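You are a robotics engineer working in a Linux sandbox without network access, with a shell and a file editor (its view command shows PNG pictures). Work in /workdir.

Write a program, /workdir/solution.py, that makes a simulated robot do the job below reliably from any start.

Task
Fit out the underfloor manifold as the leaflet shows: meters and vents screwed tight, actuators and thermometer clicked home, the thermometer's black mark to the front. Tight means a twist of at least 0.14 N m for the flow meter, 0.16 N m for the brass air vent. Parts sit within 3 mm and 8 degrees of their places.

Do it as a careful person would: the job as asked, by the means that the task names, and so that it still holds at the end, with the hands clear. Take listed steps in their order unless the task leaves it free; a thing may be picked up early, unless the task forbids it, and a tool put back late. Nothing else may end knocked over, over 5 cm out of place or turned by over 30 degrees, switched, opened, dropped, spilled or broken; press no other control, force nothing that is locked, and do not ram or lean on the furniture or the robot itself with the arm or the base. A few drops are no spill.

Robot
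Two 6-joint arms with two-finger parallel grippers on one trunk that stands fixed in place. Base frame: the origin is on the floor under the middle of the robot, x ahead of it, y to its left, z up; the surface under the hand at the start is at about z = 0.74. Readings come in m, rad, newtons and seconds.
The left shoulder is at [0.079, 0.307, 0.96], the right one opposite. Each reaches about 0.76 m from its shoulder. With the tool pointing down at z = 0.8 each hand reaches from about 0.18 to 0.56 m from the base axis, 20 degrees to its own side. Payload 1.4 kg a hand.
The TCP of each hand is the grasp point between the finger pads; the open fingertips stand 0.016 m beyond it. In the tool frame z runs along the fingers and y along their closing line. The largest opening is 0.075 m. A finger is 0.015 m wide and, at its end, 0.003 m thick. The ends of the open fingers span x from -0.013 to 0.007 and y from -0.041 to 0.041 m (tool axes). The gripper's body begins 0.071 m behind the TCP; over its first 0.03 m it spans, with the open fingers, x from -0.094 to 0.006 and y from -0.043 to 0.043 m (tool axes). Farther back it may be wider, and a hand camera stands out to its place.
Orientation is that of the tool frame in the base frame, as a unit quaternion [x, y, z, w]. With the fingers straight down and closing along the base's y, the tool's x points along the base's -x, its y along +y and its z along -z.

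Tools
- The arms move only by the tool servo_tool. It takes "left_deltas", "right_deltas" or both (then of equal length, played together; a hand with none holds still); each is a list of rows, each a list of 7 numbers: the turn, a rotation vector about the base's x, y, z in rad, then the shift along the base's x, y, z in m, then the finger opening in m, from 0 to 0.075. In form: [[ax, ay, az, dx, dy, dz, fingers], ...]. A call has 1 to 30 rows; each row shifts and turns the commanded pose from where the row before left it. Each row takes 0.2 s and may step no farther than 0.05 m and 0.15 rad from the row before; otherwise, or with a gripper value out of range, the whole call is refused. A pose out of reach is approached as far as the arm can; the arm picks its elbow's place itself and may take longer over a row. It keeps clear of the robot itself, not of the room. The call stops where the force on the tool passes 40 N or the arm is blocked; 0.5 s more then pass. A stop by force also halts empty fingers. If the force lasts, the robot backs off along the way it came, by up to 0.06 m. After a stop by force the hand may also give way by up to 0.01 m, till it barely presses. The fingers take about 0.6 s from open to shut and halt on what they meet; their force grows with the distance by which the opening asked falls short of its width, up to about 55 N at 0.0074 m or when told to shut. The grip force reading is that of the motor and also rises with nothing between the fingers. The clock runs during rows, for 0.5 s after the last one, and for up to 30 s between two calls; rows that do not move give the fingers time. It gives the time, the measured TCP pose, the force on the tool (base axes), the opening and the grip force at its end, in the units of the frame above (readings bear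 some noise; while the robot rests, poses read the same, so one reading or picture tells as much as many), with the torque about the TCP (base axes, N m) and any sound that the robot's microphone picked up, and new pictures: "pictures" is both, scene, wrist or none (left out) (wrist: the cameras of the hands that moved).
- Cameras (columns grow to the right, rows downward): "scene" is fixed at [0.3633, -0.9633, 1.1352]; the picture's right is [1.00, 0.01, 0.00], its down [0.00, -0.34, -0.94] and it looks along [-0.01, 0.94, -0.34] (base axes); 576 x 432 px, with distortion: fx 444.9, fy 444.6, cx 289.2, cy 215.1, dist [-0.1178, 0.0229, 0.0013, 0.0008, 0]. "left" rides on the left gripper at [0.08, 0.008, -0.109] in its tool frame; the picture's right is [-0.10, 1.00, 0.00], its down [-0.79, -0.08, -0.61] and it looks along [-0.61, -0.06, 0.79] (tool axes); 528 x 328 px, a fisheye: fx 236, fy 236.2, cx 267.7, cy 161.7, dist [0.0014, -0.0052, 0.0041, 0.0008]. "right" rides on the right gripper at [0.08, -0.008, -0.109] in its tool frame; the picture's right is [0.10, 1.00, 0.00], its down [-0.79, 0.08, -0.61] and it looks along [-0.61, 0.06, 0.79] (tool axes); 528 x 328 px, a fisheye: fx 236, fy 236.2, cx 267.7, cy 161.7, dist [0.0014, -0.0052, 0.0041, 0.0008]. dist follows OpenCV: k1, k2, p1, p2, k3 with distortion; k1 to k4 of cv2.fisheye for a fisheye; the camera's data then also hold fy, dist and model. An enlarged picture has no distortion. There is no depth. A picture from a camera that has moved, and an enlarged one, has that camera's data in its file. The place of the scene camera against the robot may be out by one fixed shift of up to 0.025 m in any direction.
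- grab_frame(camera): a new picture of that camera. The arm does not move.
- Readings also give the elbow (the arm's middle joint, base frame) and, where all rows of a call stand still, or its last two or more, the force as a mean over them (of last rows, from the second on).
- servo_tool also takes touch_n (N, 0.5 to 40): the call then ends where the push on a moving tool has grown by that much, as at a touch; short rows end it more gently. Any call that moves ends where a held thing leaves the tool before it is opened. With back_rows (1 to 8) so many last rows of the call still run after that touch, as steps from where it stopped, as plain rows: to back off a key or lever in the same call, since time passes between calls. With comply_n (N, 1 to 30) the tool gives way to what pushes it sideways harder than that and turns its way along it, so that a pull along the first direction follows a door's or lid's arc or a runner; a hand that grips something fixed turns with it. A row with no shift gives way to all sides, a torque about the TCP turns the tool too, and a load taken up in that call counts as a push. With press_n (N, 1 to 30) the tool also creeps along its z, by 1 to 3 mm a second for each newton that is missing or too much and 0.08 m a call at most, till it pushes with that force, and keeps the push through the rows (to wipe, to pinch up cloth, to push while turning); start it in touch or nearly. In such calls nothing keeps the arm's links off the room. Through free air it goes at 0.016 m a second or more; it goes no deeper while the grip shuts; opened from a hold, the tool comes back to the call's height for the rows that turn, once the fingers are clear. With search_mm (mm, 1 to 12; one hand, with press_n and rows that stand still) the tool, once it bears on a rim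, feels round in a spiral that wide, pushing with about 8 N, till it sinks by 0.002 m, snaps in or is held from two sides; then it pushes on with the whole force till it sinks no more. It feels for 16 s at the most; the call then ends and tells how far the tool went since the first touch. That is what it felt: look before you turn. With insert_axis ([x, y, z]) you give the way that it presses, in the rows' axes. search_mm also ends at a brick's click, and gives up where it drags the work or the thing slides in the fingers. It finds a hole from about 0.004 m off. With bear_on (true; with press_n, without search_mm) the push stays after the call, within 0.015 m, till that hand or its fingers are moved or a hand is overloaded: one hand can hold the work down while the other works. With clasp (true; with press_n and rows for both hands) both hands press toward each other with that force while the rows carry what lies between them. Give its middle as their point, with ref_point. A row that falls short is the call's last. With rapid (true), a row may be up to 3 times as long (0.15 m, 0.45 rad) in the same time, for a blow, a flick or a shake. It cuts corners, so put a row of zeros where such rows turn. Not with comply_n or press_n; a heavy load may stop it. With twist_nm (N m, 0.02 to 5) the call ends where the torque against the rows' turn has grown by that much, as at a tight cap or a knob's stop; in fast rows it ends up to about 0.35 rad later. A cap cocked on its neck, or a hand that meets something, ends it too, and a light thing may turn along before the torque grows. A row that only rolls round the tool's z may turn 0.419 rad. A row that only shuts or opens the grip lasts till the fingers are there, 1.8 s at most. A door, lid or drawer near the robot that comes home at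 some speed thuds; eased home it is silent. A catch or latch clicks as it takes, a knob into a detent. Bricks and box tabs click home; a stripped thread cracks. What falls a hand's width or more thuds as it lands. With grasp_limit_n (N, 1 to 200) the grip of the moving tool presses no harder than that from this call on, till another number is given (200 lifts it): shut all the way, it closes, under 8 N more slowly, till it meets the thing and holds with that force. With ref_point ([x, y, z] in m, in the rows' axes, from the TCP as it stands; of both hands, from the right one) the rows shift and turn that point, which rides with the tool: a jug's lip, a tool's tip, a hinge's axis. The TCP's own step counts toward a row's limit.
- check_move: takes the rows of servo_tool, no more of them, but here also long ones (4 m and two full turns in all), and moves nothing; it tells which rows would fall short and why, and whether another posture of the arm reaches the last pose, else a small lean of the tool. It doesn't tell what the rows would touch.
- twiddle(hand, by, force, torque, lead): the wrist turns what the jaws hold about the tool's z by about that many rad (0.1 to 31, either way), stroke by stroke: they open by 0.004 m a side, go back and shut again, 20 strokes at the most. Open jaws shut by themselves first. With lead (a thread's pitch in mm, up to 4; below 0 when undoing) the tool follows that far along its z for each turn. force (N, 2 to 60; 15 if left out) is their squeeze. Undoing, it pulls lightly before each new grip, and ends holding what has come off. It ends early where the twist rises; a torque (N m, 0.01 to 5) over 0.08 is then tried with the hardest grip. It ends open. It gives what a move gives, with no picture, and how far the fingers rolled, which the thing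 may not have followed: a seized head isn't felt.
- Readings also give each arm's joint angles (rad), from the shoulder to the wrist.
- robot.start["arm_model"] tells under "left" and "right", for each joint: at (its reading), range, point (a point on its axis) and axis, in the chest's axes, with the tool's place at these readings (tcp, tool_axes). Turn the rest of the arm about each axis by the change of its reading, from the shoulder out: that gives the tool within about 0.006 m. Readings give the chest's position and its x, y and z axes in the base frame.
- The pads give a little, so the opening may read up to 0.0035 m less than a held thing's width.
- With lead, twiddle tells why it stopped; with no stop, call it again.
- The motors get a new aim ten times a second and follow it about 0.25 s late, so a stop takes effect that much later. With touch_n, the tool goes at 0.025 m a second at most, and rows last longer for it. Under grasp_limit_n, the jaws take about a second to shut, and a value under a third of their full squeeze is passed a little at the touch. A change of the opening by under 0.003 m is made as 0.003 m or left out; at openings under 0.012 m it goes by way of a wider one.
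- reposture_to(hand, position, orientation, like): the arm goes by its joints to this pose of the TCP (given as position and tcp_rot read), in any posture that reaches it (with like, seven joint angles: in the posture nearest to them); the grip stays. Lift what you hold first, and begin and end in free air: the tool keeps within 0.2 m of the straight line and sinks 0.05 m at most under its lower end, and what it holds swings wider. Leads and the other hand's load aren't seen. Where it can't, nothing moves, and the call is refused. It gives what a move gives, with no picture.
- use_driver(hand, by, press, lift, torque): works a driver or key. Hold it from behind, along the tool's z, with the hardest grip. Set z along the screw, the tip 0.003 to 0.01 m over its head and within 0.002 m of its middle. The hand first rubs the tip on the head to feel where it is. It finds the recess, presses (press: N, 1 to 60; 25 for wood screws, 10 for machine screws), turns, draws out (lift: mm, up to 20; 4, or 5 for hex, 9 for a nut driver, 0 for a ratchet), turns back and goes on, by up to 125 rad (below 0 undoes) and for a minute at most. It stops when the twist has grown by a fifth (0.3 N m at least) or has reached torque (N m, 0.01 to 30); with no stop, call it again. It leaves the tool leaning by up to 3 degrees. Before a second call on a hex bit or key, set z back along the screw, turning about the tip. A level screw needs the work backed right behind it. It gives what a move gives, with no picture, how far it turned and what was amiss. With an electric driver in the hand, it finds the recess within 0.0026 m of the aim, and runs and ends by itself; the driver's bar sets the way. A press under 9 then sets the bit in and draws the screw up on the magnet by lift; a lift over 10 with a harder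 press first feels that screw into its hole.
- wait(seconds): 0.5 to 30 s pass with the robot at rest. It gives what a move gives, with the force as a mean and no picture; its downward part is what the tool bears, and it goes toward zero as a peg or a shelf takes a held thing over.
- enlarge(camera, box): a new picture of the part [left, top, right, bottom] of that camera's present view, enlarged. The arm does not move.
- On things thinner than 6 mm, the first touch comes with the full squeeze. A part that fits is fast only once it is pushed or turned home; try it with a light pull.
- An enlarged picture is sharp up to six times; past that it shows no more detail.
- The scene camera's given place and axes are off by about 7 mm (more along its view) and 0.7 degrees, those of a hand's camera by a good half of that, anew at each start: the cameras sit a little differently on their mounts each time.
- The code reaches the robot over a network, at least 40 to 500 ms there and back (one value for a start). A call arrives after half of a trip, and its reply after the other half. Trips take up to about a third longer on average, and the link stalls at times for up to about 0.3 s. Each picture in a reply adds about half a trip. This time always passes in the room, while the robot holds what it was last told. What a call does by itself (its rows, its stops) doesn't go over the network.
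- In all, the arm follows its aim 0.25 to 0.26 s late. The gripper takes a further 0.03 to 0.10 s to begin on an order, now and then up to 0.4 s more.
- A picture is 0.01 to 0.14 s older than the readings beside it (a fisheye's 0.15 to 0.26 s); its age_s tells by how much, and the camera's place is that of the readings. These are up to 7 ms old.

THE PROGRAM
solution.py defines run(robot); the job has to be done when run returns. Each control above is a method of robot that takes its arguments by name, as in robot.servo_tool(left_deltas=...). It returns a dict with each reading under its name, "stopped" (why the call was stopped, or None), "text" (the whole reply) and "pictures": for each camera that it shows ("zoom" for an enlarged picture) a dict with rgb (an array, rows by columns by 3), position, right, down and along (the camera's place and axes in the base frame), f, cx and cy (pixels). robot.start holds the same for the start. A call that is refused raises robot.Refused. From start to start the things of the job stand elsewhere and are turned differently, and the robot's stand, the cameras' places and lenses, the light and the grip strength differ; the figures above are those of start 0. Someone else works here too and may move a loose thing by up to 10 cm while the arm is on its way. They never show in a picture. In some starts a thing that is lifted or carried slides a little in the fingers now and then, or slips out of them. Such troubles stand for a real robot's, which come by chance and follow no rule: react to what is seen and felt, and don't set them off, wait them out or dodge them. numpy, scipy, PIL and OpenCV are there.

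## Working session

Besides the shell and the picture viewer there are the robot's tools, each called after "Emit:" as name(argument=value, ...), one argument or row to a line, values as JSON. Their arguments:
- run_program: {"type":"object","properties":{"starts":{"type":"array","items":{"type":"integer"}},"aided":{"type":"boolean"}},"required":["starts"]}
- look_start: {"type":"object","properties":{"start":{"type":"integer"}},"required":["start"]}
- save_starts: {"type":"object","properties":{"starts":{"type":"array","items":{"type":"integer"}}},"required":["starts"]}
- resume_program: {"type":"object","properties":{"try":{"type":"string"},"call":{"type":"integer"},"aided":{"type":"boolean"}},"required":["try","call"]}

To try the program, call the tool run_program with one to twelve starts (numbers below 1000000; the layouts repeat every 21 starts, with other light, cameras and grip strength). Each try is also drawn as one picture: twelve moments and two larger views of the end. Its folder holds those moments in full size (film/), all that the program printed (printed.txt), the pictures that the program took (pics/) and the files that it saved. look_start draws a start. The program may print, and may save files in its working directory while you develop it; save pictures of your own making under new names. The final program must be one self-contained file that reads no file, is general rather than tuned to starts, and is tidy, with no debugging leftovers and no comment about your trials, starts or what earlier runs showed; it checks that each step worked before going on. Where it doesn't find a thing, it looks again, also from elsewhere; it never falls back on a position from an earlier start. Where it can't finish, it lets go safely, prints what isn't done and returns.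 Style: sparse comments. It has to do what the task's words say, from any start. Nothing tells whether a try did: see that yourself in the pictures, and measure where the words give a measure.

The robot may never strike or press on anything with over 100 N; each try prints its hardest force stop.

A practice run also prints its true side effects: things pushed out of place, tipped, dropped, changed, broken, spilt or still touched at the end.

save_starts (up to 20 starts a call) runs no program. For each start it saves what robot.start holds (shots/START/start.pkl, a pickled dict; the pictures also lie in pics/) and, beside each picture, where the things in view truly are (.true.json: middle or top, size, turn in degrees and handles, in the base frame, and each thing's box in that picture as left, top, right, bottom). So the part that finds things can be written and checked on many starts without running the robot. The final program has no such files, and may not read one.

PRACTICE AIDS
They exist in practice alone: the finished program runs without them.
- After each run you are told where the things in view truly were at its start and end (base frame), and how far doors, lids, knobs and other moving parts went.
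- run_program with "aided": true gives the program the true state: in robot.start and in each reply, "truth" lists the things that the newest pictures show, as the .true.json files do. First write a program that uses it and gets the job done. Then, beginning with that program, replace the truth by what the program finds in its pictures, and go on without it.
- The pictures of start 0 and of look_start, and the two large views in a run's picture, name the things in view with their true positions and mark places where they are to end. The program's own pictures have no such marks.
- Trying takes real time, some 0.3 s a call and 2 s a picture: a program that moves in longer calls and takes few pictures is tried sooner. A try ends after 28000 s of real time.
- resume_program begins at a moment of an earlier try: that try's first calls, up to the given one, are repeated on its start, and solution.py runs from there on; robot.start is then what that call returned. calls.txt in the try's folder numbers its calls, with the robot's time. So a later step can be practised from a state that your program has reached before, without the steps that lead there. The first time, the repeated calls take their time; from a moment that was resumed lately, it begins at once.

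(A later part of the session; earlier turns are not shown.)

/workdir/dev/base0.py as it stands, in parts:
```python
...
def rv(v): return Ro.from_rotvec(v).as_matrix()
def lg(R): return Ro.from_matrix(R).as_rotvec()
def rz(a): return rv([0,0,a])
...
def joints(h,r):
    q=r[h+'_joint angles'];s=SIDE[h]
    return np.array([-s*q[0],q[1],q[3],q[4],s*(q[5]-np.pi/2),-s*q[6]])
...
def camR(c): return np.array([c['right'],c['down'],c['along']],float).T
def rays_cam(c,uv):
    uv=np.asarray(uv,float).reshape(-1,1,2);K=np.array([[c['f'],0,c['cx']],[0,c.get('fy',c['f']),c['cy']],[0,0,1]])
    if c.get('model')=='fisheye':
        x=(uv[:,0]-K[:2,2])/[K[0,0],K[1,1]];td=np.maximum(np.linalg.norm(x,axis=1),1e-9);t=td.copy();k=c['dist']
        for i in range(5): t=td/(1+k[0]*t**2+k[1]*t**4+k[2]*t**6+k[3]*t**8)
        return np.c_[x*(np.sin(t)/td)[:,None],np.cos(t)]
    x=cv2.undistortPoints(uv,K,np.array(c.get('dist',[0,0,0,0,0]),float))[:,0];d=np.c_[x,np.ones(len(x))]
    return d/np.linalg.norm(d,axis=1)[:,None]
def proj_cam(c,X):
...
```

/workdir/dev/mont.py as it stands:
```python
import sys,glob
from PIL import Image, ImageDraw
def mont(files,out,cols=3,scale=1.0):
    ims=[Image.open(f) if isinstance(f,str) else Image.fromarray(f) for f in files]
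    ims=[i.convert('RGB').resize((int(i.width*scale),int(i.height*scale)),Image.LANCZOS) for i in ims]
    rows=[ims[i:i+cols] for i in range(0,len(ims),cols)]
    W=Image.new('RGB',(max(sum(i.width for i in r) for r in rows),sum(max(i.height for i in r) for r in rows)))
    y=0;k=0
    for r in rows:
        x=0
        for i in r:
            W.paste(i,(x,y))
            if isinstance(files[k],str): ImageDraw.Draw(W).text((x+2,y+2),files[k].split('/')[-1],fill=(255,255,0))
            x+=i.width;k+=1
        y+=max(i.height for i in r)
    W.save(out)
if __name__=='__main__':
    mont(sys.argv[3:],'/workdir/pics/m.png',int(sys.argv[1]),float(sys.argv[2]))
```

View /workdir/pics/m.png

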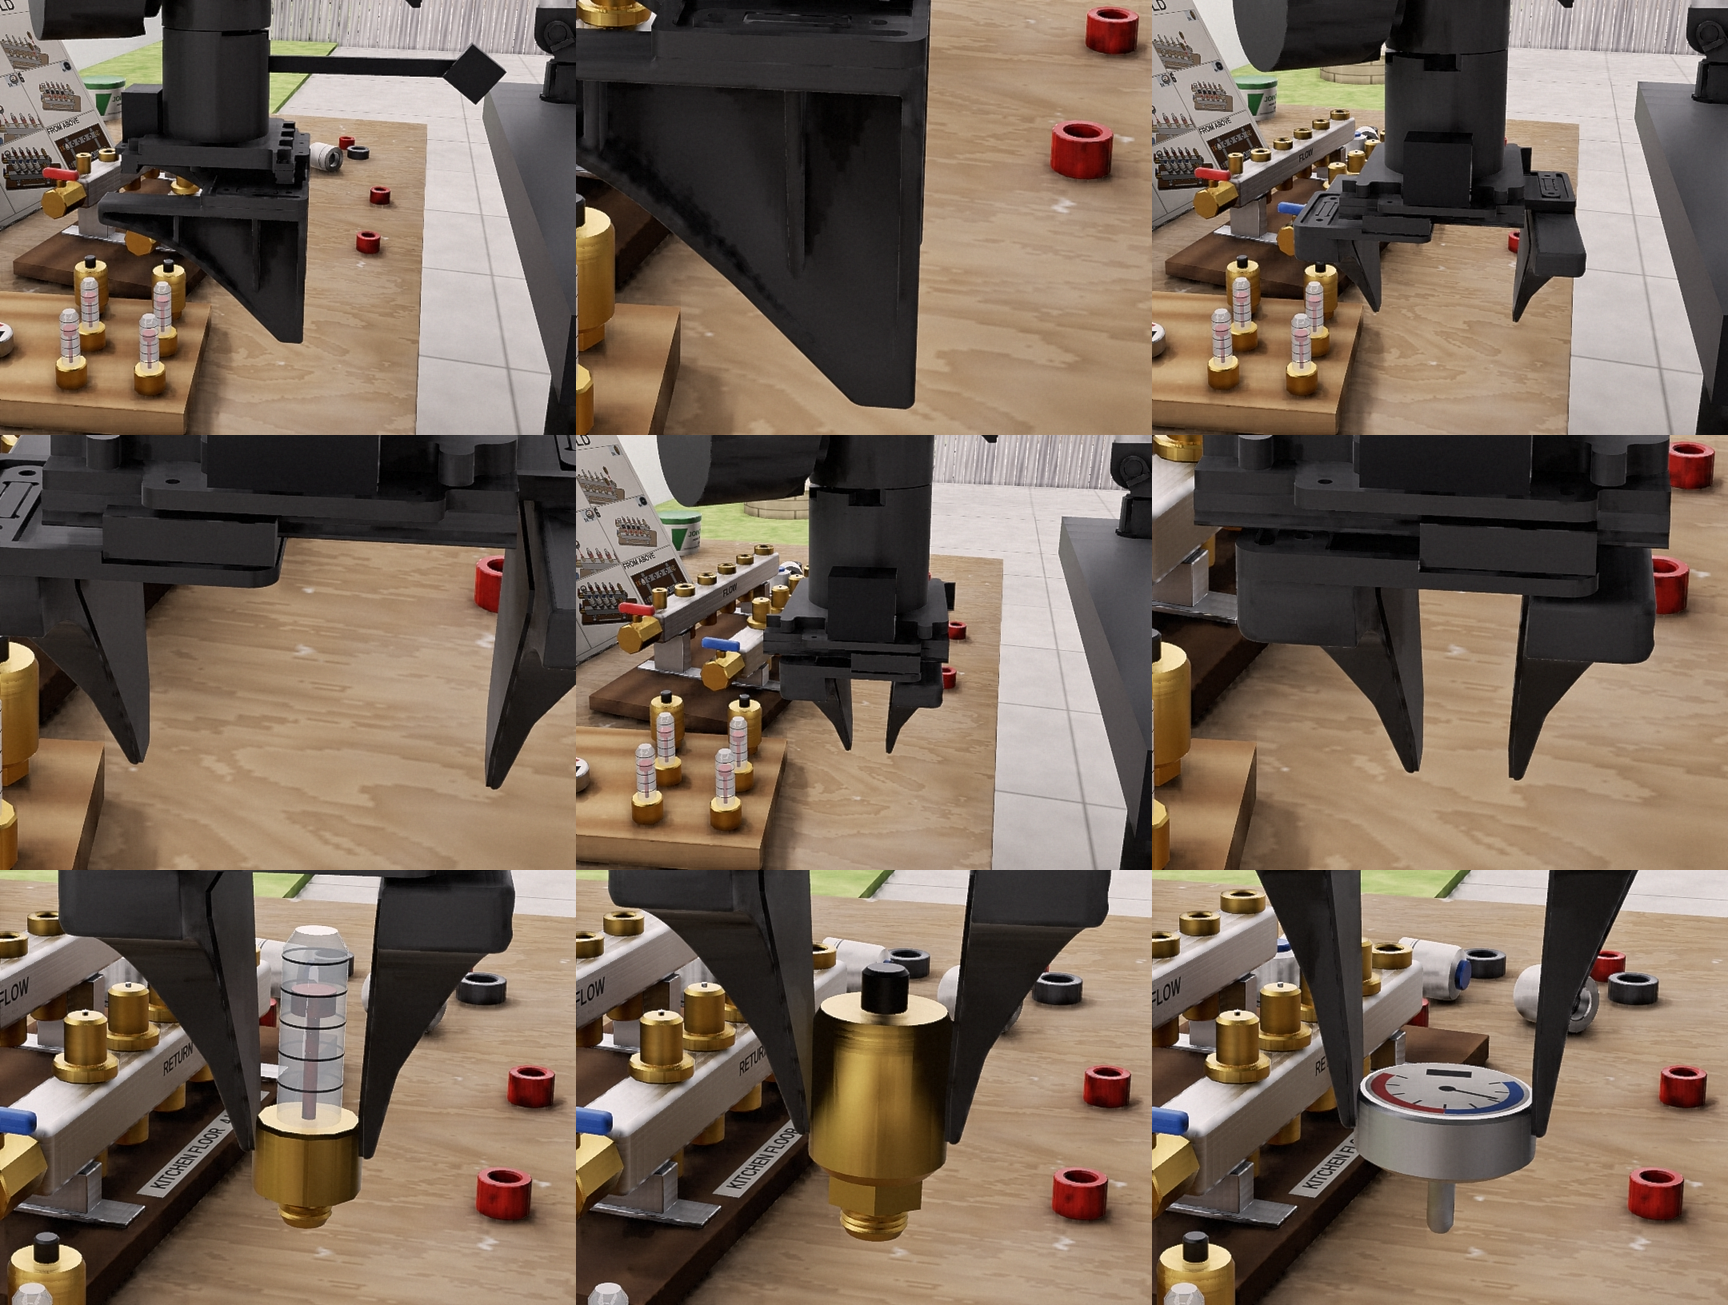

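View /workdir/pics/m2.png

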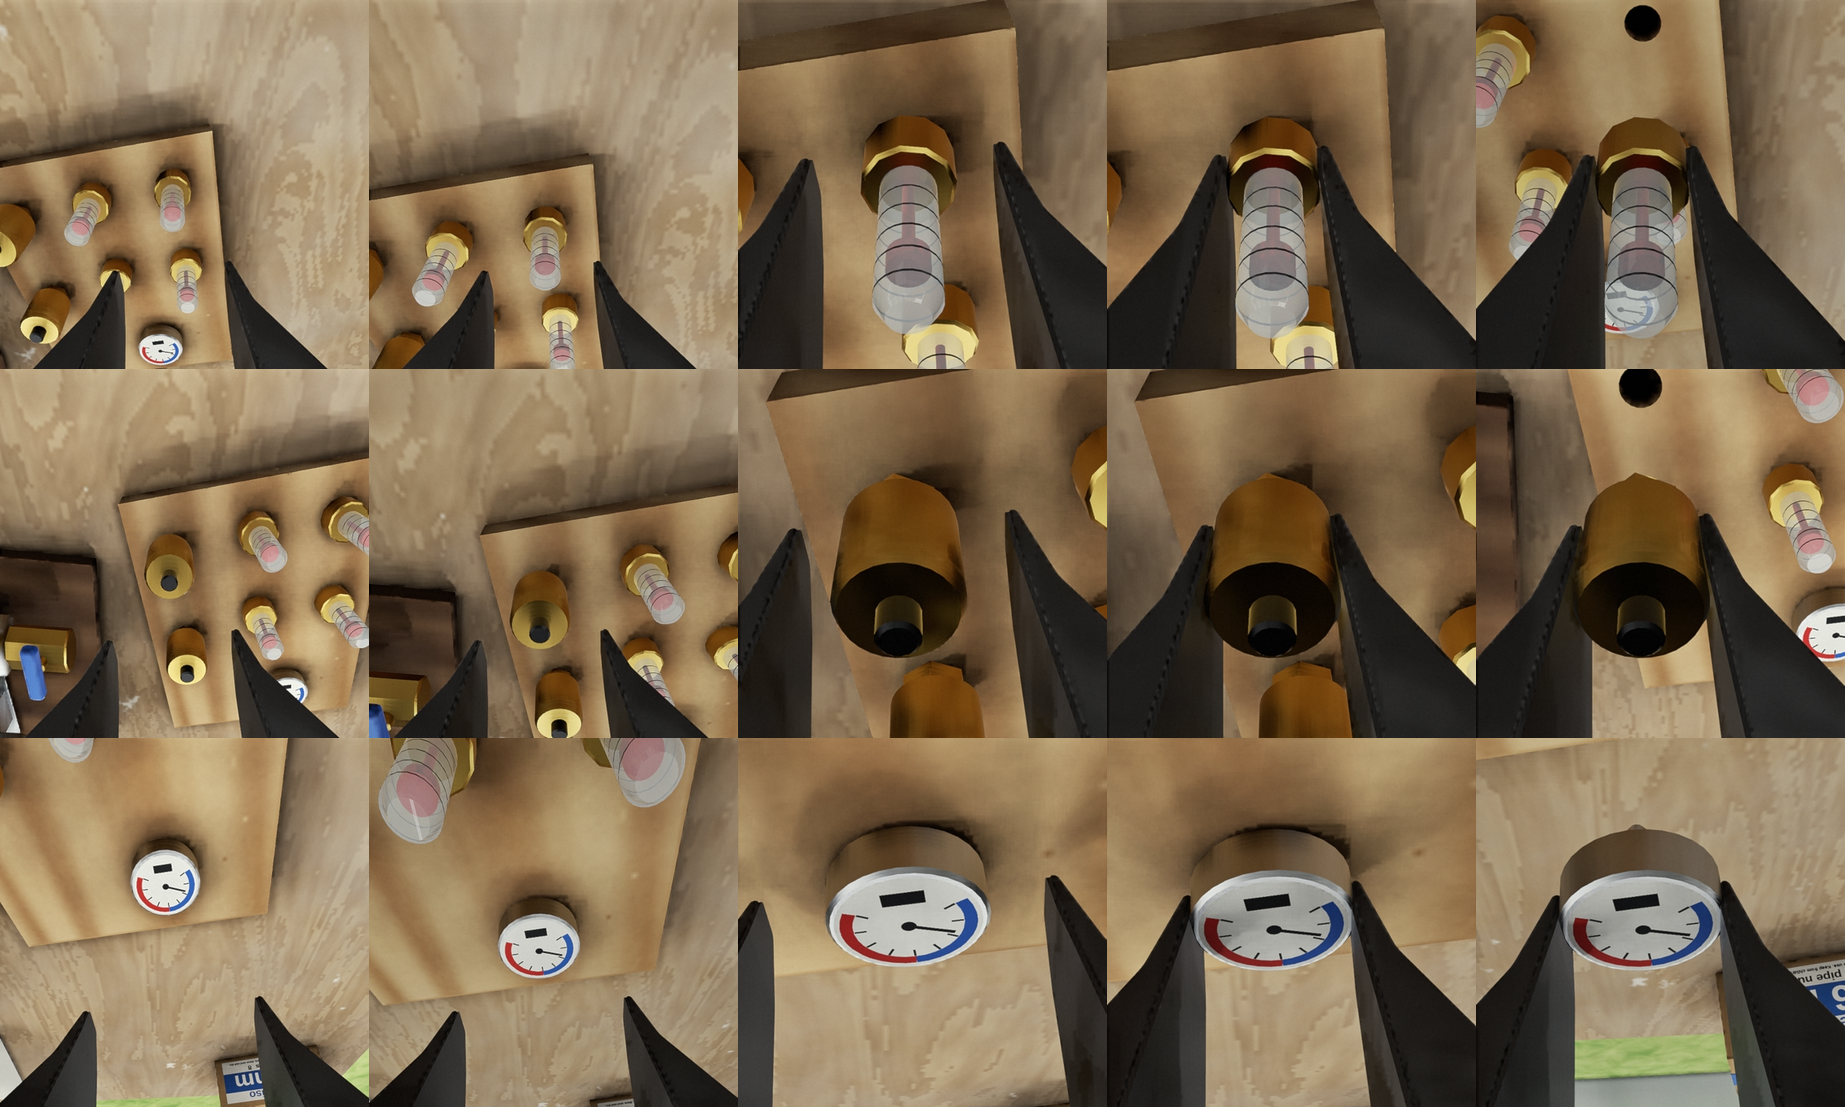

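View /workdir/pics/m3.png

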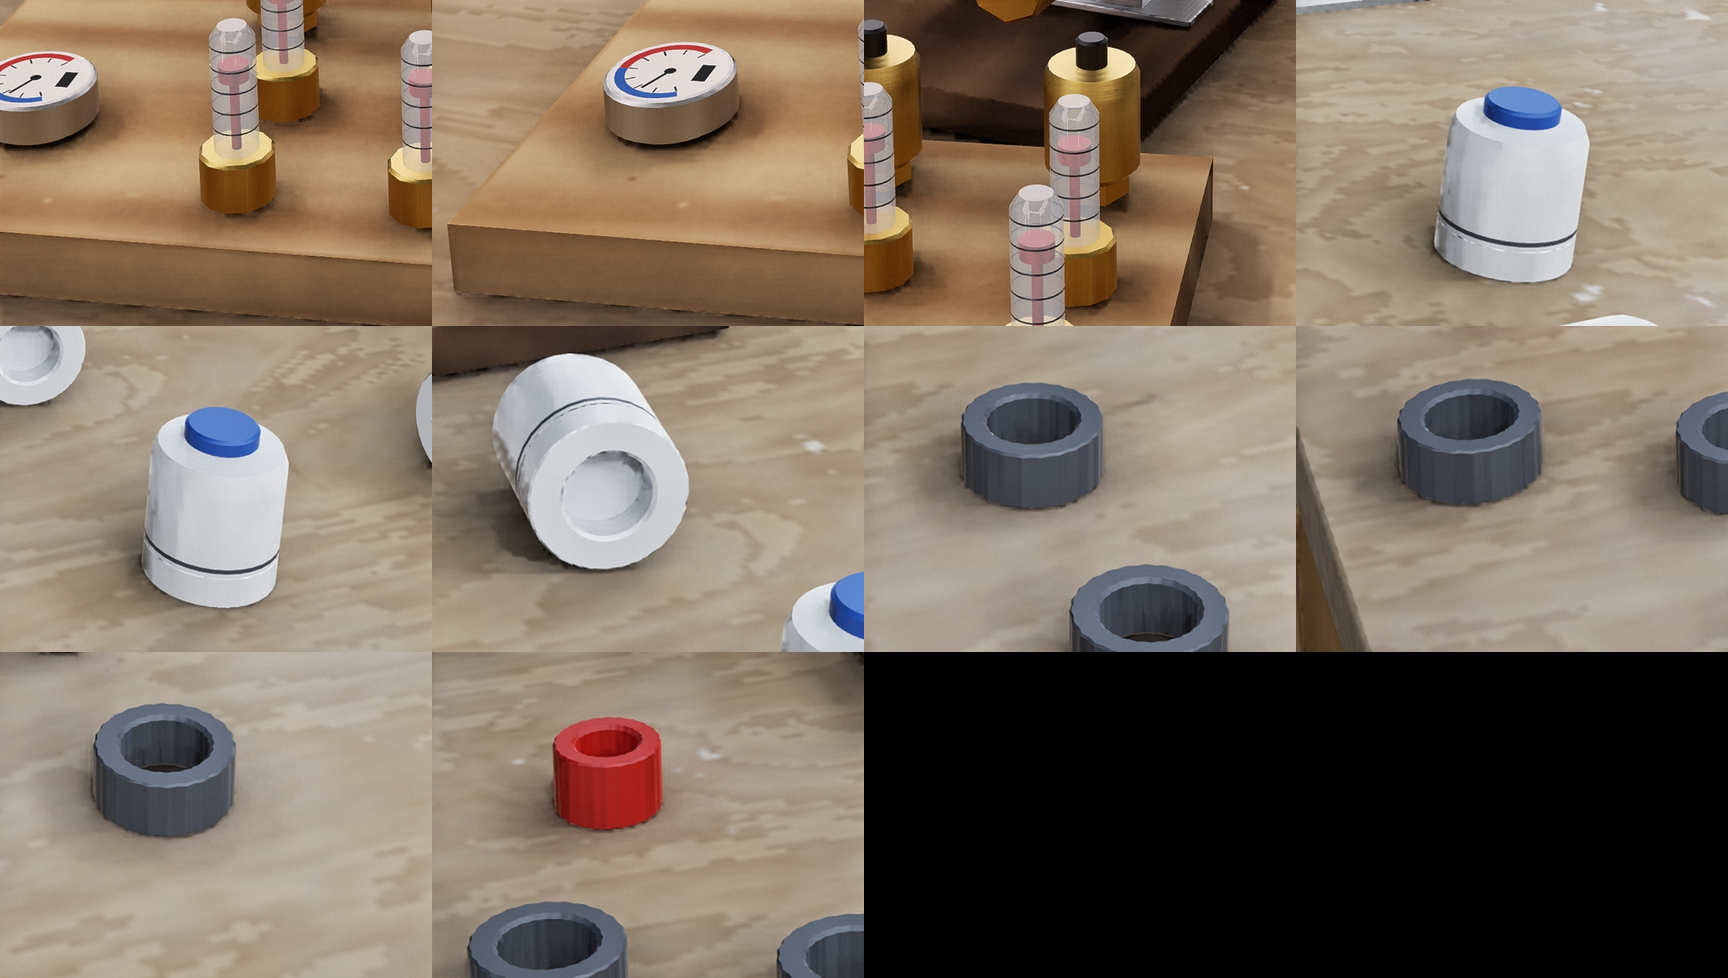

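```bash
cd /workdir
cat > dev/t.py <<'E'
exec(open('dev/base0.py').read())
import json
from scipy.optimize import least_squares
J=lambda r,n: json.load(open(f'runs/{r}/pics/{n:03d}_zoom.json'))
A='003_start4';Bq='005_start0'
obs=[]
def add(g,r,n,off,**k):
    for name,uv in k.items(): obs.append((g,J(r,n),name,np.array(uv)-off))
add(0,A,6,(0,0),th=(226,120),p0=(358,153),p1=(487,178))
add(0,A,7,(576,0),p2=(712,113),p3=(842,139),vr=(994,170),s2=(662,338),s3=(796,363),vf=(946,406),cRB=(1132,163))
add(0,A,8,(1152,0),s0=(1456,132),s1=(1587,158),cLF=(1176,230))
add(0,A,9,(0,435),cRF=(481,799))
add(1,Bq,9,(576,1056),vr=(951,1239),p3=(930,1200),p2=(914,1173),p1=(900,1149),p0=(887,1127),th=(876,1092),vf=(773,1277),s3=(765,1207),s2=(758,1181),s1=(752,1157),s0=(746,1133),cRB=(1048,1438),bRB=(1047,1464),cRF=(686,1435),bRF=(686,1460),cLF=(669,1197))
add(2,Bq,4,(1056,0),s0=(1301,171),s1=(1210,209),p0=(1380,287),p1=(1299,312),p2=(1226,335),th=(1474,273))
add(2,Bq,3,(528,0),cLF=(753,237));add(2,Bq,2,(0,0),cRF=(150,468))
add(3,Bq,7,(528,528),s0=(812,675),s1=(812,771),s2=(812,842),s3=(811,898),cRF=(755,880))
add(3,Bq,6,(0,528),cLF=(162,563))
def pts(d):
    yr,yf,zp,zt,zs,zvr,zvf,zc,xt,xv=d
    P=dict(th=(xt,yr,zt),vr=(xv,yr,zvr),vf=(xv,yf,zvf),cRB=(210,95,zc),cLF=(-210,-95,zc),cRF=(210,-95,zc),bRB=(210,95,0),bRF=(210,-95,0))
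    for i in range(4): P['p%d'%i]=(-82.5+55*i,yr,zp);P['s%d'%i]=(-82.5+55*i,yf,zs)
    return P
Ms=[([.502,.047,.74],-107)]+[([.518,-.005,.74],-91)]*3
def res(x):
    P=pts(x[:10]);o=[]
    for g,c,n,uv in obs:
        M,y=Ms[g];e=x[10+6*g:16+6*g]
        X=rz(np.radians(y))@np.array(P[n])*1e-3+M
        o+=list(proj_cam(c,(X-c['position']-e[3:])@rv(e[:3])@camR(c))[0]-uv)
    return np.array(o)
r=least_squares(res,np.r_[50,-45,110,120,100,110,85,15,-135,145,np.zeros(24)],x_scale='jac')
print(r.x[:10],np.abs(r.fun).max(),r.fun.std());print(r.x[10:].reshape(4,6)*[57.3,57.3,57.3,1e3,1e3,1e3])
def back(g,rr,n,uv,ax,val,name):
    c=J(rr,n);M,y=Ms[g];e=r.x[10+6*g:16+6*g];Rm=rz(np.radians(y))
    o=(c['position']+e[3:]-M)@Rm*1e3;d=rays_cam(c,uv)@(rv(e[:3])@camR(c)).T@Rm
    print(name,np.round(o+d*((val-o[ax])/d[:,ax])[:,None],1).tolist())
zc=r.x[7]
back(3,Bq,7,np.array([(728,572),(754,571),(770,787),(750,787)])-(528,528),2,zc,'label')
back(3,Bq,6,np.array([(199,784),(203,829),(490,777)])-(0,528),2,zc+3,'strap')
back(1,Bq,9,np.array([(697,1365),(1001,1370)])-(576,1056),2,zc+3,'strap')
back(1,Bq,9,np.array([(746,1305),(803,1305),(746,1360),(925,1265),(985,1265),(925,1322),(776,1313),(776,1361)])-(576,1056),0,168,'barend')
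back(3,Bq,6,np.array([(219,647),(350,643),(350,682),(220,686)])-(0,528),2,92,'blue')
back(0,A,6,np.array([(122,60),(146,63),(127,151),(103,148)])-(0,0),2,120,'red')
back(0,A,6,np.array([(195,96),(178,165),(95,90),(90,150)])-(0,0),2,92,'bar')
back(0,A,7,np.array([(1044,150),(1030,228),(1065,172)])-(576,0),2,92,'bar')
E
python3 dev/t.py
```

```text
[  49.8741  -46.1166  105.8184  115.3192  101.0958  103.9434   81.1544   14.777  -138.1728  146.464 ] 2.4750079893223074 0.6809974648777168
[[  0.2776   0.1648   0.4611  -5.581   -4.5054   5.9009]
 [  0.1205   0.7722   0.9526  11.937  -15.1815  -5.293 ]
 [ -1.2465   0.9889   1.673    5.6429  -2.3499 -10.5616]
 [ -0.2832   2.5651   2.3631  -0.0232  -3.2632 -12.5141]]
label [[-83.5, -90.8, 14.8], [-84.1, -77.1, 14.8], [86.5, -76.4, 14.8], [87.0, -91.1, 14.8]]
strap [[-125.8, -88.4, 17.8], [-102.6, -88.6, 17.8], [-127.5, 51.5, 17.8]]
strap [[123.2, -86.1, 17.8], [127.7, 87.9, 17.8]]
barend [[168.0, -62.2, 73.0], [168.0, -31.4, 73.2], [168.0, -61.3, 40.5], [168.0, 32.6, 96.5], [168.0, 64.4, 96.6], [168.0, 34.8, 63.6], [168.0, -45.9, 68.4], [168.0, -44.9, 40.0]]
blue [[-188.4, -65.6, 92.0], [-188.5, -27.9, 92.0], [-178.8, -27.0, 92.0], [-178.5, -66.0, 92.0]]
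red [[-185.9, 65.0, 120.0], [-175.8, 65.7, 120.0], [-173.7, 26.5, 120.0], [-183.8, 25.7, 120.0]]
bar [[-159.4, 65.1, 92.0], [-158.8, 33.4, 92.0], [-202.0, 59.0, 92.0], [-197.1, 32.3, 92.0]]
bar [[165.9, 66.9, 92.0], [166.1, 32.3, 92.0], [176.1, 59.2, 92.0]]
```

```bash
cd /workdir; cat > dev/trk.py <<'E'
exec(open('/workdir/dev/base0.py').read())
import sys; sys.path.insert(0,'/workdir/dev')
from mont import mont
D0=dict(yr=49,yf=-46,xt=-138,xv=146,zp=105,rp=12,rpi=7,zbr=97,zbf=73,zt=115,rt=7,rti=3.7,zvr=104,zvf=80,rv=14,rvi=8.5,
 zs=99,rs=10,rst=9,zsb=81,rsb=16,zc=14,lx=85,ly0=-91,ly1=-77,bw=16,bx0=-160,bx1=168,px=210,py=95,sx0=103,sx1=127,sy=88,sz=17,hx=-183,hzr=120,hzf=96,hw=5,hl=20,rp2=12,rv2=14,rt2=7)
def model(d):
    g=type('d',(),d);C=[];Bl=[];Ln=[];cy=[];bx=[]
    def port(x,y,z0,z1,r,ri,r2):
        C.extend([(x,y,z1,r),(x,y,z1,ri),(x,y,z0,r2)]);Bl.append((x,y,z0+1,z1-1,r2));cy.append((x,y,z0,z1,min(r,r2)))
    def rect(x0,x1,y0,y1,z):
        p=[(x0,y0,z),(x1,y0,z),(x1,y1,z),(x0,y1,z)];Ln.extend([p[i]+p[(i+1)%4] for i in range(4)])
    for i in range(4):
        x=-82.5+55*i;port(x,g.yr,g.zbr,g.zp,g.rp,g.rpi,g.rp2)
        C.extend([(x,g.yf,g.zs,g.rst)]);Bl.append((x,g.yf,g.zsb+1,g.zs-2,g.rs));cy.extend([(x,g.yf,g.zsb,g.zs-1,g.rs),(x,g.yf,g.zbf,g.zsb,g.rsb)])
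    port(g.xt,g.yr,g.zbr,g.zt,g.rt,g.rti,g.rt2);port(g.xv,g.yr,g.zbr,g.zvr,g.rv,g.rvi,g.rv2);port(g.xv,g.yf,g.zbf,g.zvf,g.rv,g.rvi,g.rv2)
    rect(-g.lx,g.lx,g.ly0,g.ly1,g.zc);rect(-g.px,g.px,-g.py,g.py,g.zc)
    for s in(1,-1):
        rect(s*g.sx0,s*g.sx1,-g.sy,g.sy,g.sz)
        for y,z in((g.yr,g.zbr),(g.yf,g.zbf)): bx.append((s*115-11,y-17,17,s*115+11,y+17,z-30))
    for y,z,hz in((g.yr,g.zbr,g.hzr),(g.yf,g.zbf,g.hzf)):
        bx.append((g.bx0,y-17,z-34,g.bx1,y+17,z));bx.append((-203,y-16,z-34,180,y+16,z));bx.append((g.hx-5,y-20,hz-7,g.hx+5,y+20,hz))
        for i in range(4): cy.append((-82.5+55*i,y,z-50,z-30,10))
    return dict(C=np.array(C)*1e-3,B=np.array(Bl)*1e-3,L=np.array(Ln)*1e-3,cy=np.array(cy)*1e-3,bx=np.array(bx)*1e-3)
NL=[max(3,int(np.linalg.norm(l[:3]-l[3:])/.008)) for l in model(D0)['L']]
def samples(m,eye):
    a=np.arange(24)*np.pi/12;u=np.c_[np.cos(a),np.sin(a),0*a];t=np.c_[-np.sin(a),np.cos(a),0*a]
    P=[(m['C'][:,None,:3]+m['C'][:,None,3:]*u).reshape(-1,3)];T=[np.tile(t,(len(m['C']),1))]
    for x,y,z0,z1,r in m['B']:
        e=eye[:2]-[x,y];a=np.arctan2(e[1],e[0]);b=np.arccos(min(1,r/np.hypot(*e)))
        for s in(1,-1):
            z=np.linspace(z0,z1,4);P.append(np.c_[0*z+x+r*np.cos(a+s*b),0*z+y+r*np.sin(a+s*b),z]);T.append(np.tile([0,0,1.],(4,1)))
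    for l,n in zip(m['L'],NL):
        d=l[3:]-l[:3];P.append(l[:3]+((np.arange(n)+.5)/n)[:,None]*d);T.append(np.tile(d/np.linalg.norm(d),(n,1)))
    return np.vstack(P),np.vstack(T)
def hidden(P,eye,cy,bx,sh=.0004):
    d=eye-P;d=d/np.linalg.norm(d,axis=1)[:,None]+1e-12;o=P[:,None];d=d[:,None]
    a=(bx[:,:3]+sh-o)/d;b=(bx[:,3:]-sh-o)/d
    h=(np.maximum(np.minimum(a,b).max(2),0)<np.maximum(a,b).min(2)).any(1)
    q=o[...,:2]-cy[:,:2];A=(d[...,:2]**2).sum(2);Bq=(q*d[...,:2]).sum(2);disc=Bq*Bq-A*((q*q).sum(2)-(cy[:,4]-sh)**2);s=np.sqrt(np.maximum(disc,0))
    a=(cy[:,2]+sh-o[...,2])/d[...,2];b=(cy[:,3]-sh-o[...,2])/d[...,2]
    return h|((disc>0)&(np.maximum(np.maximum((-Bq-s)/A,np.minimum(a,b)),0)<np.minimum((-Bq+s)/A,np.maximum(a,b)))).any(1)
def fingermask(c,tool,gap,grow=.006):
    m=np.zeros(c['rgb'].shape[:2],np.uint8);p,R=tool
    sec=[(.016+grow,-.008,.003),(-.003,-.028,.008),(-.015,-.04,.015),(-.045,-.08,.036),(-.07,-.11,.04)]
    def fill(X):
        Xc=(np.array(X)@R.T+p-c['position'])@camR(c);u=proj_cam(c,Xc[Xc[:,2]>.01])
        cv2.fillConvexPoly(m,cv2.convexHull(u.astype(np.int32)),1)
    for s in(1,-1):
        for a,b in zip(sec,sec[1:]): fill([(x,s*y,z) for z,x0,t in(a,b) for x in(x0-grow,.007+grow) for y in(gap/2-grow,gap/2+t+grow)])
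    fill([(x,y,z) for x in(-.11,.007) for y in np.linspace(-.07,.07,7) for z in(-.055,-.1)])
    if c.get('model')=='fisheye':
        yy,xx=np.mgrid[:m.shape[0],:m.shape[1]];m[np.hypot(xx-c['cx'],yy-c['cy'])>255]=1
    return m
def prep(c):
    im=c['rgb'].astype(np.float32);im=cv2.GaussianBlur(im,(0,0),.7 if 'model' in c else 1.)
    r,g,b=im[...,0],im[...,1],im[...,2]
    return np.dstack([.3*r+.59*g+.11*b,(r+g)/2-b,r-g])
def profiles(F,u,n,R,step):
    d=np.arange(-R,R+1e-6,step);t=np.c_[-n[:,1],n[:,0]];v=0
    for k in(-1,0,1):
        q=(u[:,None]+k*t[:,None]+d[None,:,None]*n[:,None]).astype(np.float32);v=v+cv2.remap(F,q[...,0],q[...,1],cv2.INTER_CUBIC,borderMode=cv2.BORDER_REPLICATE)/3
    return d,np.linalg.norm(np.gradient(v,axis=1)/step,axis=2)
def peaks(d,g,K=4,thr=3):
    a,b,c=g[:,:-2],g[:,1:-1],g[:,2:];s=np.where((b>a)&(b>=c)&(b>thr),b,0)
    pos=d[1:-1]+(d[1]-d[0])*.5*(a-c)/np.minimum(a-2*b+c,-1e-6);i=np.argsort(-s,1)[:,:K];s=np.take_along_axis(s,i,1)
    return np.where(s>0,np.take_along_axis(pos,i,1),99),s
def look(m,c,eye,R,rng):
    P,T=samples(m,eye);X=(P-eye)@R;u=proj_cam(c,X);H,W=c['rgb'].shape[:2]
    ok=(X[:,2]>.02)&(u>4).all(1)&(u<[W-5,H-5]).all(1);i=np.where(ok)[0]
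    i=i[~hidden(P[i],eye,m['cy'],m['bx'])]
    if 'mask' in c: i=i[c['mask'][u[i,1].astype(int),u[i,0].astype(int)]==0]
    if len(i)<3: return None
    X=X[i];u=u[i];t=proj_cam(c,X+1e-4*T[i]@R)-u;t/=np.linalg.norm(t,axis=1)[:,None];n=np.c_[t[:,1],-t[:,0]]
    G=np.stack([((proj_cam(c,X+1e-5*e)-u)*n).sum(1)/1e-5 for e in np.eye(3)],1)@R.T
    J=np.c_[np.cross(G,P[i]-eye),-G]
    if 'F' not in c: c['F']=prep(c)
    d,g=profiles(c['F'],u,n,rng,.5 if rng<8 else 1.);pos,s=peaks(d,g,6 if rng>8 else 3)
    return dict(i=i,u=u,n=n,J=J,pos=pos,s=s)
def assoc(o,pred,sig):
    r=o['pos']-pred[:,None];w=o['s']/(o['s']+10)*np.exp(-.5*(r/sig)**2);k=w.argmax(1);a=np.arange(len(k))
    return r[a,k],w[a,k]
def coarse(m,c,eye,R,ang=.09):
    o=look(m,c,eye,R,int(ang*c['f'])+2);sig=c['f']*.008;g=np.arange(-ang,ang+1e-6,.008)
    dd=np.arange(-60,61)*sig/3;tab=(o['s'][:,None]/(o['s'][:,None]+10)*np.exp(-.5*((o['pos'][:,None]-dd[:,None])/sig)**2)).max(2)
    W=np.array([(a,b,e) for a in g for b in g for e in g[::2]])@R.T;a=np.arange(len(tab))
    sc=tab[a,np.clip(np.round(W@o['J'][:,:3].T/(sig/3)+60).astype(int),0,120)].mean(1)
    return rv(W[sc.argmax()])@R
def refine(m,cs,eye,R,sigs=(3,2,1.5,1,.7)):
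    for sig in sigs:
        os_=[(look(m,c,eye,R,int(3*sig*k)+1),sig*k) for c in cs for k in [1 if 'model' in c else 1.6]];os_=[o for o in os_ if o[0]];x=np.zeros(6)
        for it in range(6):
            H=np.diag([1/.02**2]*3+[1/.005**2]*3);b=-H@x;ws=[]
            for o,s in os_:
                r,w=assoc(o,o['J']@x,s);H+=(o['J'].T*w)@o['J']/s**2;b+=(o['J'].T*w)@r/s**2;ws.append(w)
            x+=np.linalg.solve(H,b)
        R=rv(x[:3])@R;eye=eye+x[3:]
    return eye,R,np.concatenate(ws).mean()
def draw(m,c,eye,R,k=2):
    im=cv2.resize(c['rgb'],None,fx=k,fy=k,interpolation=cv2.INTER_CUBIC);o=look(m,c,eye,R,4)
    if o:
        r,w=assoc(o,np.zeros(len(o['u'])),1.5)
        for u,ri in zip(o['u'],r): cv2.circle(im,tuple(np.round((u*k+(k-1)/2)*16).astype(int)),20,(0,255,0) if abs(ri)<.8 else (255,0,255),-1,cv2.LINE_AA,4)
    return im
def views(run):
    L=pickle.load(open(f'/workdir/runs/{run}/log.pkl','rb'));t=L[0][2]['truth'][0];M=np.array(t['centre'])-[0,0,.06];Rm=rz(np.radians(t['yaw']));V=[]
    for (tag,k,r),nx in zip(L,L[1:]):
        if tag=='cal':
            h='left' if 'left_deltas' in k else 'right';cs=[r['pictures'][h],nx[2]['pictures']['zoom']];tool=(np.array(r[h+'_position']),Ro.from_quat(r[h+'_tcp_rot']).as_matrix())
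            for c in cs: c['mask']=fingermask(c,tool,r[h+'_finger_gap'])
            V.append(dict(run=run,h=h,cs=cs,tool=tool,q=joints(h,r),M=M,Rm=Rm,eye=(cs[0]['position']-M)@Rm,R=Rm.T@Ro.from_matrix(camR(cs[0])).as_matrix(),F=r[h+'_contact_force'],T=r[h+'_torque']))
    return V
E
cat > dev/t.py <<'E'
exec(open('dev/trk.py').read())
V=views('006_start8')+views('006_start17');m=model(D0)
for v in V:
    t=time.time();R=coarse(m,v['cs'][0],v['eye'],v['R']);e,R,s=refine(m,v['cs'][:1],v['eye'],R);e,R,s=refine(m,v['cs'],e,R,(1.5,1))
    print(v['h'],np.round((e-v['eye'])@v['Rm'].T*1e3,1),np.round(np.degrees(lg(R@v['R'].T))@v['Rm'].T,2),'%.2f %.1fs'%(s,time.time()-t));v['e1']=e;v['R1']=R;v['s']=s
pickle.dump(V,open('dev/V.pkl','wb'))
mont([draw(m,V[i]['cs'][1],V[i]['e1'],V[i]['R1'],1.6) for i in (1,20,36,50)],'pics/m.png',2)
E
python3 dev/t.py | awk 'NR%2==0'
```

```text
left [ 9.8 -0.8 -0.9] [ 2.1  -0.58 -1.6 ] 0.58 0.3s
left [ 9.5 -2.8 -6.1] [ 1.47 -1.73 -2.27] 0.60 0.2s
left [ 0.5  2.9 -8.6] [ 1.78 -1.13 -1.82] 0.59 0.2s
left [10.4  2.9 -1.9] [ 1.72 -0.25 -2.48] 0.56 0.2s
left [13.6 -4.5 -2.4] [ 1.9  -1.53 -1.39] 0.46 0.2s
left [10.3 -0.6 -4.7] [ 1.83 -1.08 -2.29] 0.59 0.2s
left [-5.7  3.5 -7.9] [ 1.32  0.04 -2.82] 0.56 0.2s
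left [ 2.2  4.8 -8.1] [ 1.62 -0.78 -2.04] 0.57 0.2s
right [ 4.7 -5.1 -0.3] [-3.01  1.63  0.11] 0.62 0.1s
right [ 0.9 -7.5 -6.3] [-2.78  0.81  0.24] 0.62 0.2s
right [10.9 -5.   3.8] [-2.66  2.79  0.45] 0.58 0.2s
right [ 2.2 -2.3  3.2] [ 1.94  2.09 -1.99] 0.35 0.2s
right [ 0.5 -2.2 -5.4] [-2.67  1.54  0.62] 0.63 0.1s
right [-1.9 -5.  -0.1] [ 0.8   1.97 -1.37] 0.32 0.3s
right [ 9.3 -4.5  4.1] [-2.93  3.25  0.05] 0.59 0.1s
right [ 2.8 -7.2 -3.3] [-2.85  1.4   0.23] 0.62 0.2s
left [ 4.3 -3.   1.6] [ 0.89 -2.74 -2.99] 0.62 0.2s
left [ 2.9 -5.  -1.3] [ 0.36 -3.48 -3.7 ] 0.63 0.2s
left [-3.   0.9 -0.2] [ 0.3  -0.43 -3.96] 0.66 0.2s
left [-5.2 -2.9 -4.1] [ 1.74 -1.32 -3.77] 0.65 0.2s
left [-4.2 -0.8 -2.1] [ 1.19 -1.   -3.61] 0.65 0.2s
left [ 7.2 -3.  -0.7] [ 0.12 -0.2  -4.5 ] 0.62 0.1s
left [-0.3 -1.6 -2.5] [ 1.43 -1.43 -4.1 ] 0.67 0.2s
left [-3.3 -3.7 -2.4] [ 1.03 -1.36 -3.49] 0.62 0.2s
right [11.4  1.2 -8. ] [-0.68 -0.31  1.57] 0.62 0.2s
right [  2.2  -1.4 -13.4] [-0.64 -2.22  1.43] 0.58 0.2s
right [10.1  4.1 -6. ] [-0.89 -0.6   1.39] 0.63 0.2s
right [ 9.2  4.5 -5. ] [-0.62 -0.59  1.69] 0.60 0.2s
right [ 8.1  3.8 -5.7] [-0.58 -0.77  1.63] 0.60 0.2s
right [ 2.8  6.9 -3.9] [-0.64 -0.98  0.73] 0.59 0.2s
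right [ 6.7  9.8 -5.2] [-1.01  0.04  1.24] 0.56 0.1s
right [ 2.1  6.4 -6.6] [-0.46 -1.22  1.09] 0.61 0.1s
```

View /workdir/pics/m.png

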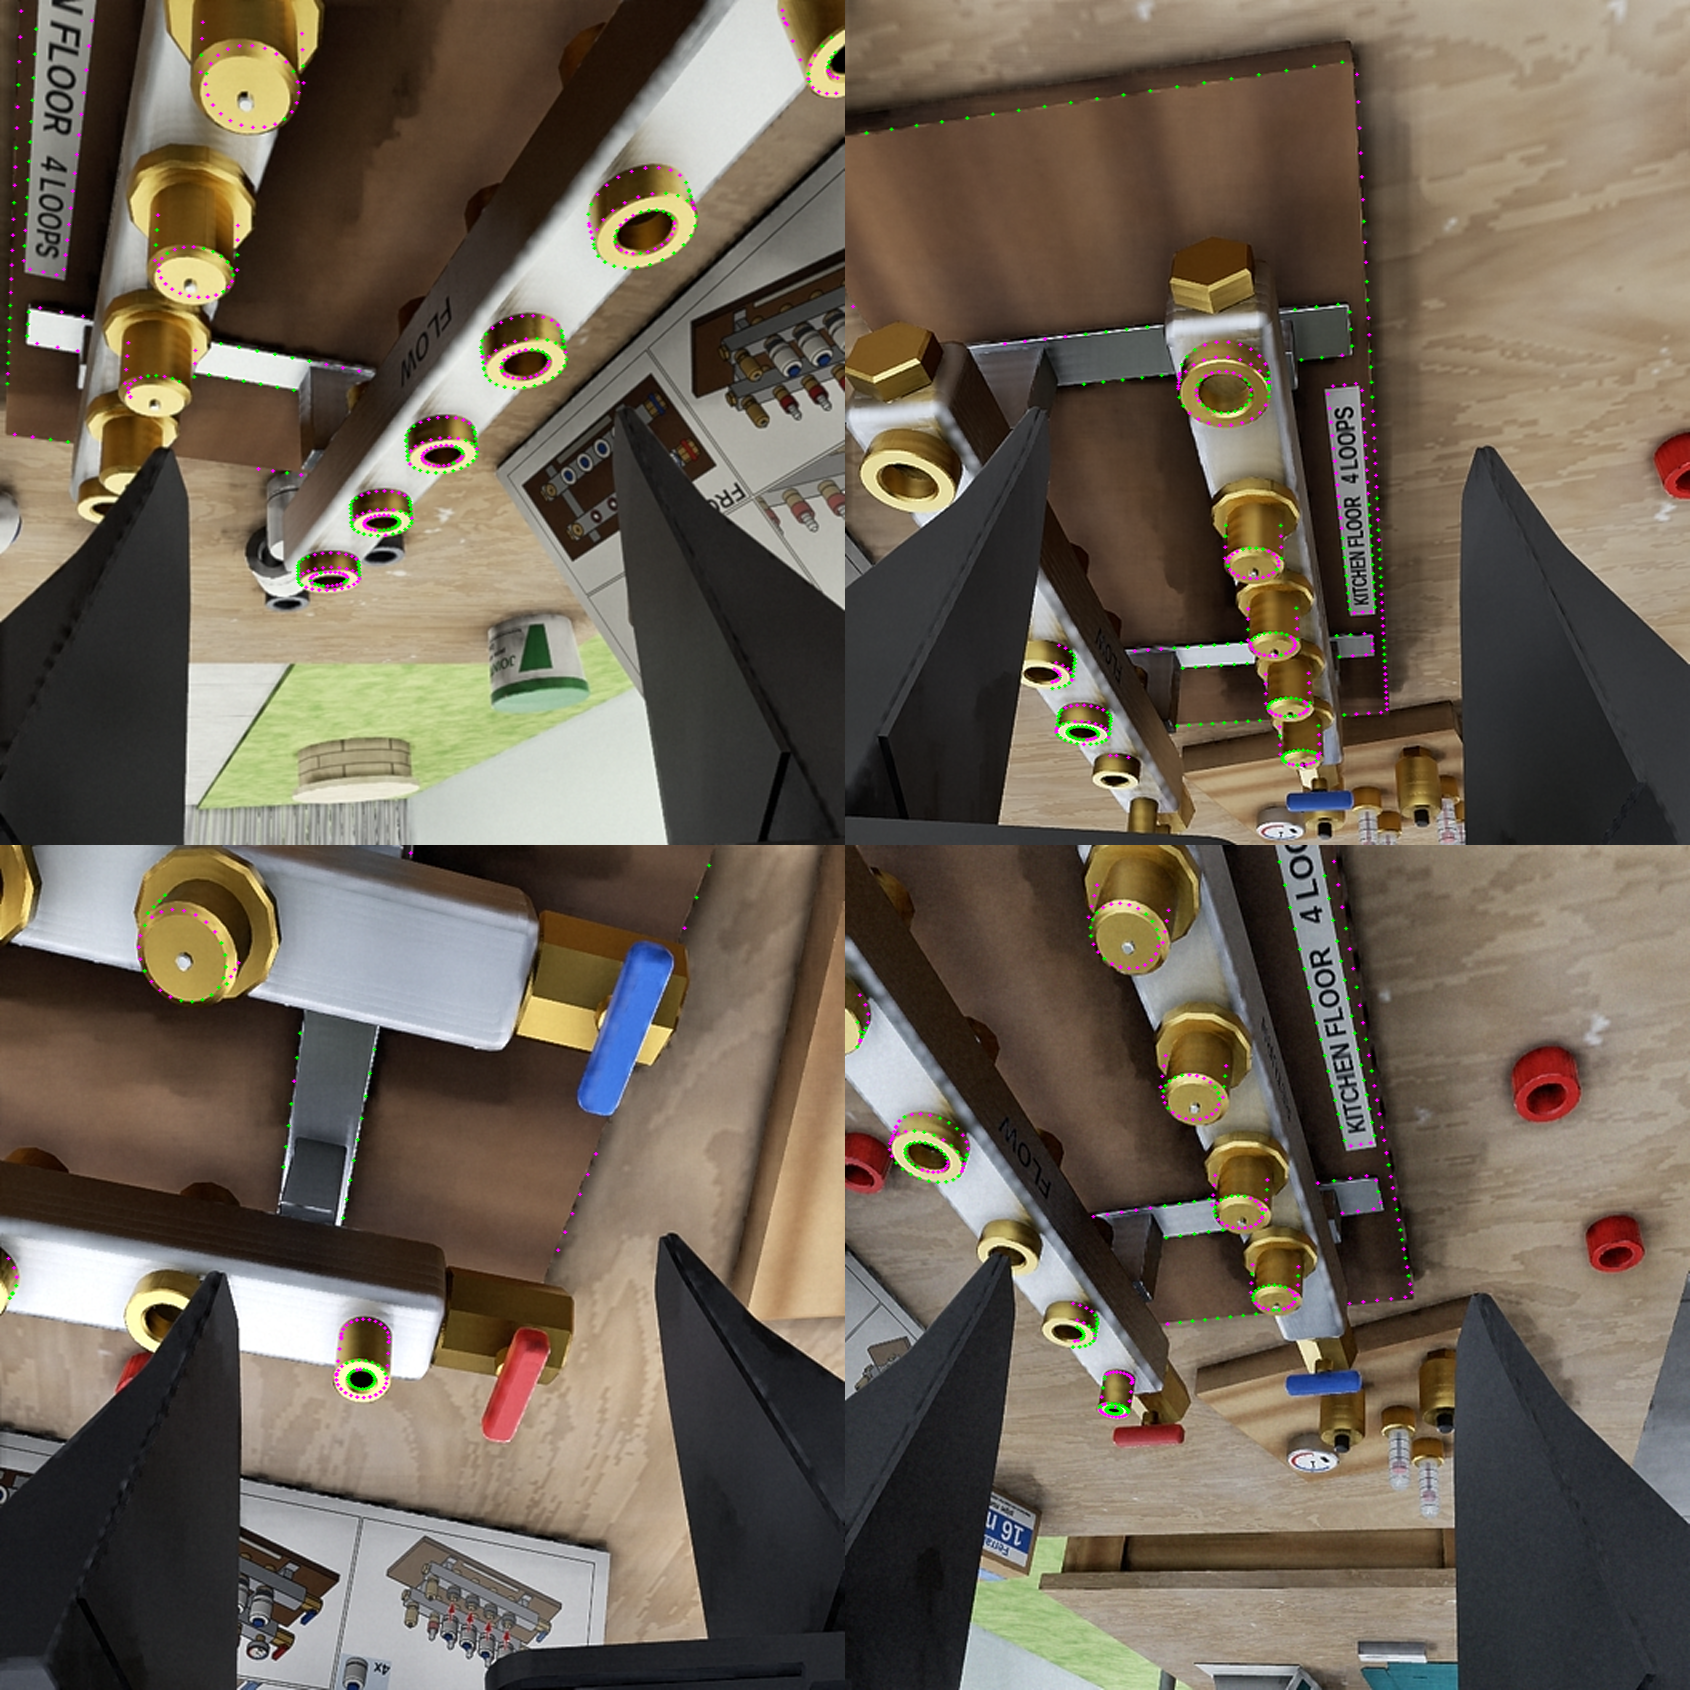

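```bash
cd /workdir; cat > dev/t.py <<'E'
exec(open('dev/trk.py').read())
V=[v for v in pickle.load(open('dev/V.pkl','rb')) if v['s']>.5]
d=dict(D0);d.update(zs=100,rt=8,rt2=8,lx=87,ly0=-89,ly1=-75,zp=106,zvr=106,zvf=82,rpi=6.5)
names=[k for k in d if k not in('zsb','rsb','bw','bx0','bx1','px','hx','hzr','hzf','hw','hl')]
for it,sig in enumerate([2.5,2.5,2,2,1.5,1.5,1,1,.7,.7,.7,.7]):
    m=model(d);ms=[model(dict(d,**{k:d[k]+.01})) for k in names];n=len(names);S=np.eye(n)*.1;g=np.zeros(n);sc=[]
    for v in V:
        v['e1'],v['R1'],s=refine(m,v['cs'],v['e1'],v['R1'],(max(sig,1),sig));sc.append(s)
        P=samples(m,v['e1'])[0];dP=np.stack([(samples(x,v['e1'])[0]-P)/.01 for x in ms],2)
        H=np.zeros((6+n,6+n));b=np.zeros(6+n)
        for c in v['cs']:
            k=1 if 'model' in c else 1.6;o=look(m,c,v['e1'],v['R1'],int(3*sig*k)+1)
            if not o: continue
            J=np.c_[o['J'],np.einsum('ij,ijk->ik',-o['J'][:,3:],dP[o['i']])];r,w=assoc(o,np.zeros(len(J)),sig*k)
            w=w*(.3 if 'model' in c else 1)
            H+=(J.T*w)@J;b+=(J.T*w)@r
        A=np.linalg.inv(H[:6,:6]);S+=H[6:,6:]-H[6:,:6]@A@H[:6,6:];g+=b[6:]-H[6:,:6]@A@b[:6]
    x=np.linalg.solve(S,g)
    for k,xx in zip(names,x): d[k]+=xx*1.3
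    print(it,np.mean(sc),np.abs(x).max())
print({k:round(float(v),2) for k,v in d.items()})
pickle.dump((V,d),open('dev/V2.pkl','wb'))
m=model(d)
mont([draw(m,V[i]['cs'][1],V[i]['e1'],V[i]['R1'],1.6) for i in (1,46)]+[draw(m,V[i]['cs'][0],V[i]['e1'],V[i]['R1'],1.6) for i in (1,46)],'pics/m.png',2)
E
time python3 dev/t.py
```

```text
0 0.7114732268709585 2.166366157184333
1 0.7217265930777382 0.45631708316785213
2 0.7305427849595962 0.48534019526496247
3 0.7308981530159637 0.09464631243556626
4 0.7150834953155475 0.05559027822830833
5 0.7149848841319363 0.007644820065866853
6 0.684182856012826 0.11780337926174954
7 0.6842224595416213 0.02479719190360707
8 0.6315341983962647 0.03184917925198878
9 0.6313571101594061 0.015469874499132643
10 0.6313091347281165 0.008727901898076667
11 0.6313945328506952 0.003280121123550534
{'yr': 47.96, 'yf': -48.13, 'xt': -137.98, 'xv': 146.23, 'zp': 106.36, 'rp': 11.78, 'rpi': 6.49, 'zbr': 96.98, 'zbf': 71.82, 'zt': 116.27, 'rt': 7.79, 'rti': 3.38, 'zvr': 106.36, 'zvf': 81.12, 'rv': 13.85, 'rvi': 8.11, 'zs': 99.61, 'rs': 10.33, 'rst': 10.4, 'zsb': 81.0, 'rsb': 16.0, 'zc': 14.39, 'lx': 85.24, 'ly0': -89.92, 'ly1': -75.74, 'bw': 16.0, 'bx0': -160.0, 'bx1': 168.0, 'px': 210.0, 'py': 94.96, 'sx0': 103.09, 'sx1': 127.19, 'sy': 87.94, 'sz': 17.08, 'hx': -183.0, 'hzr': 120.0, 'hzf': 96.0, 'hw': 5.0, 'hl': 20.0, 'rp2': 11.64, 'rv2': 13.68, 'rt2': 7.67}
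real	1m11.078s
user	1m9.353s
sys	0m1.722s
```

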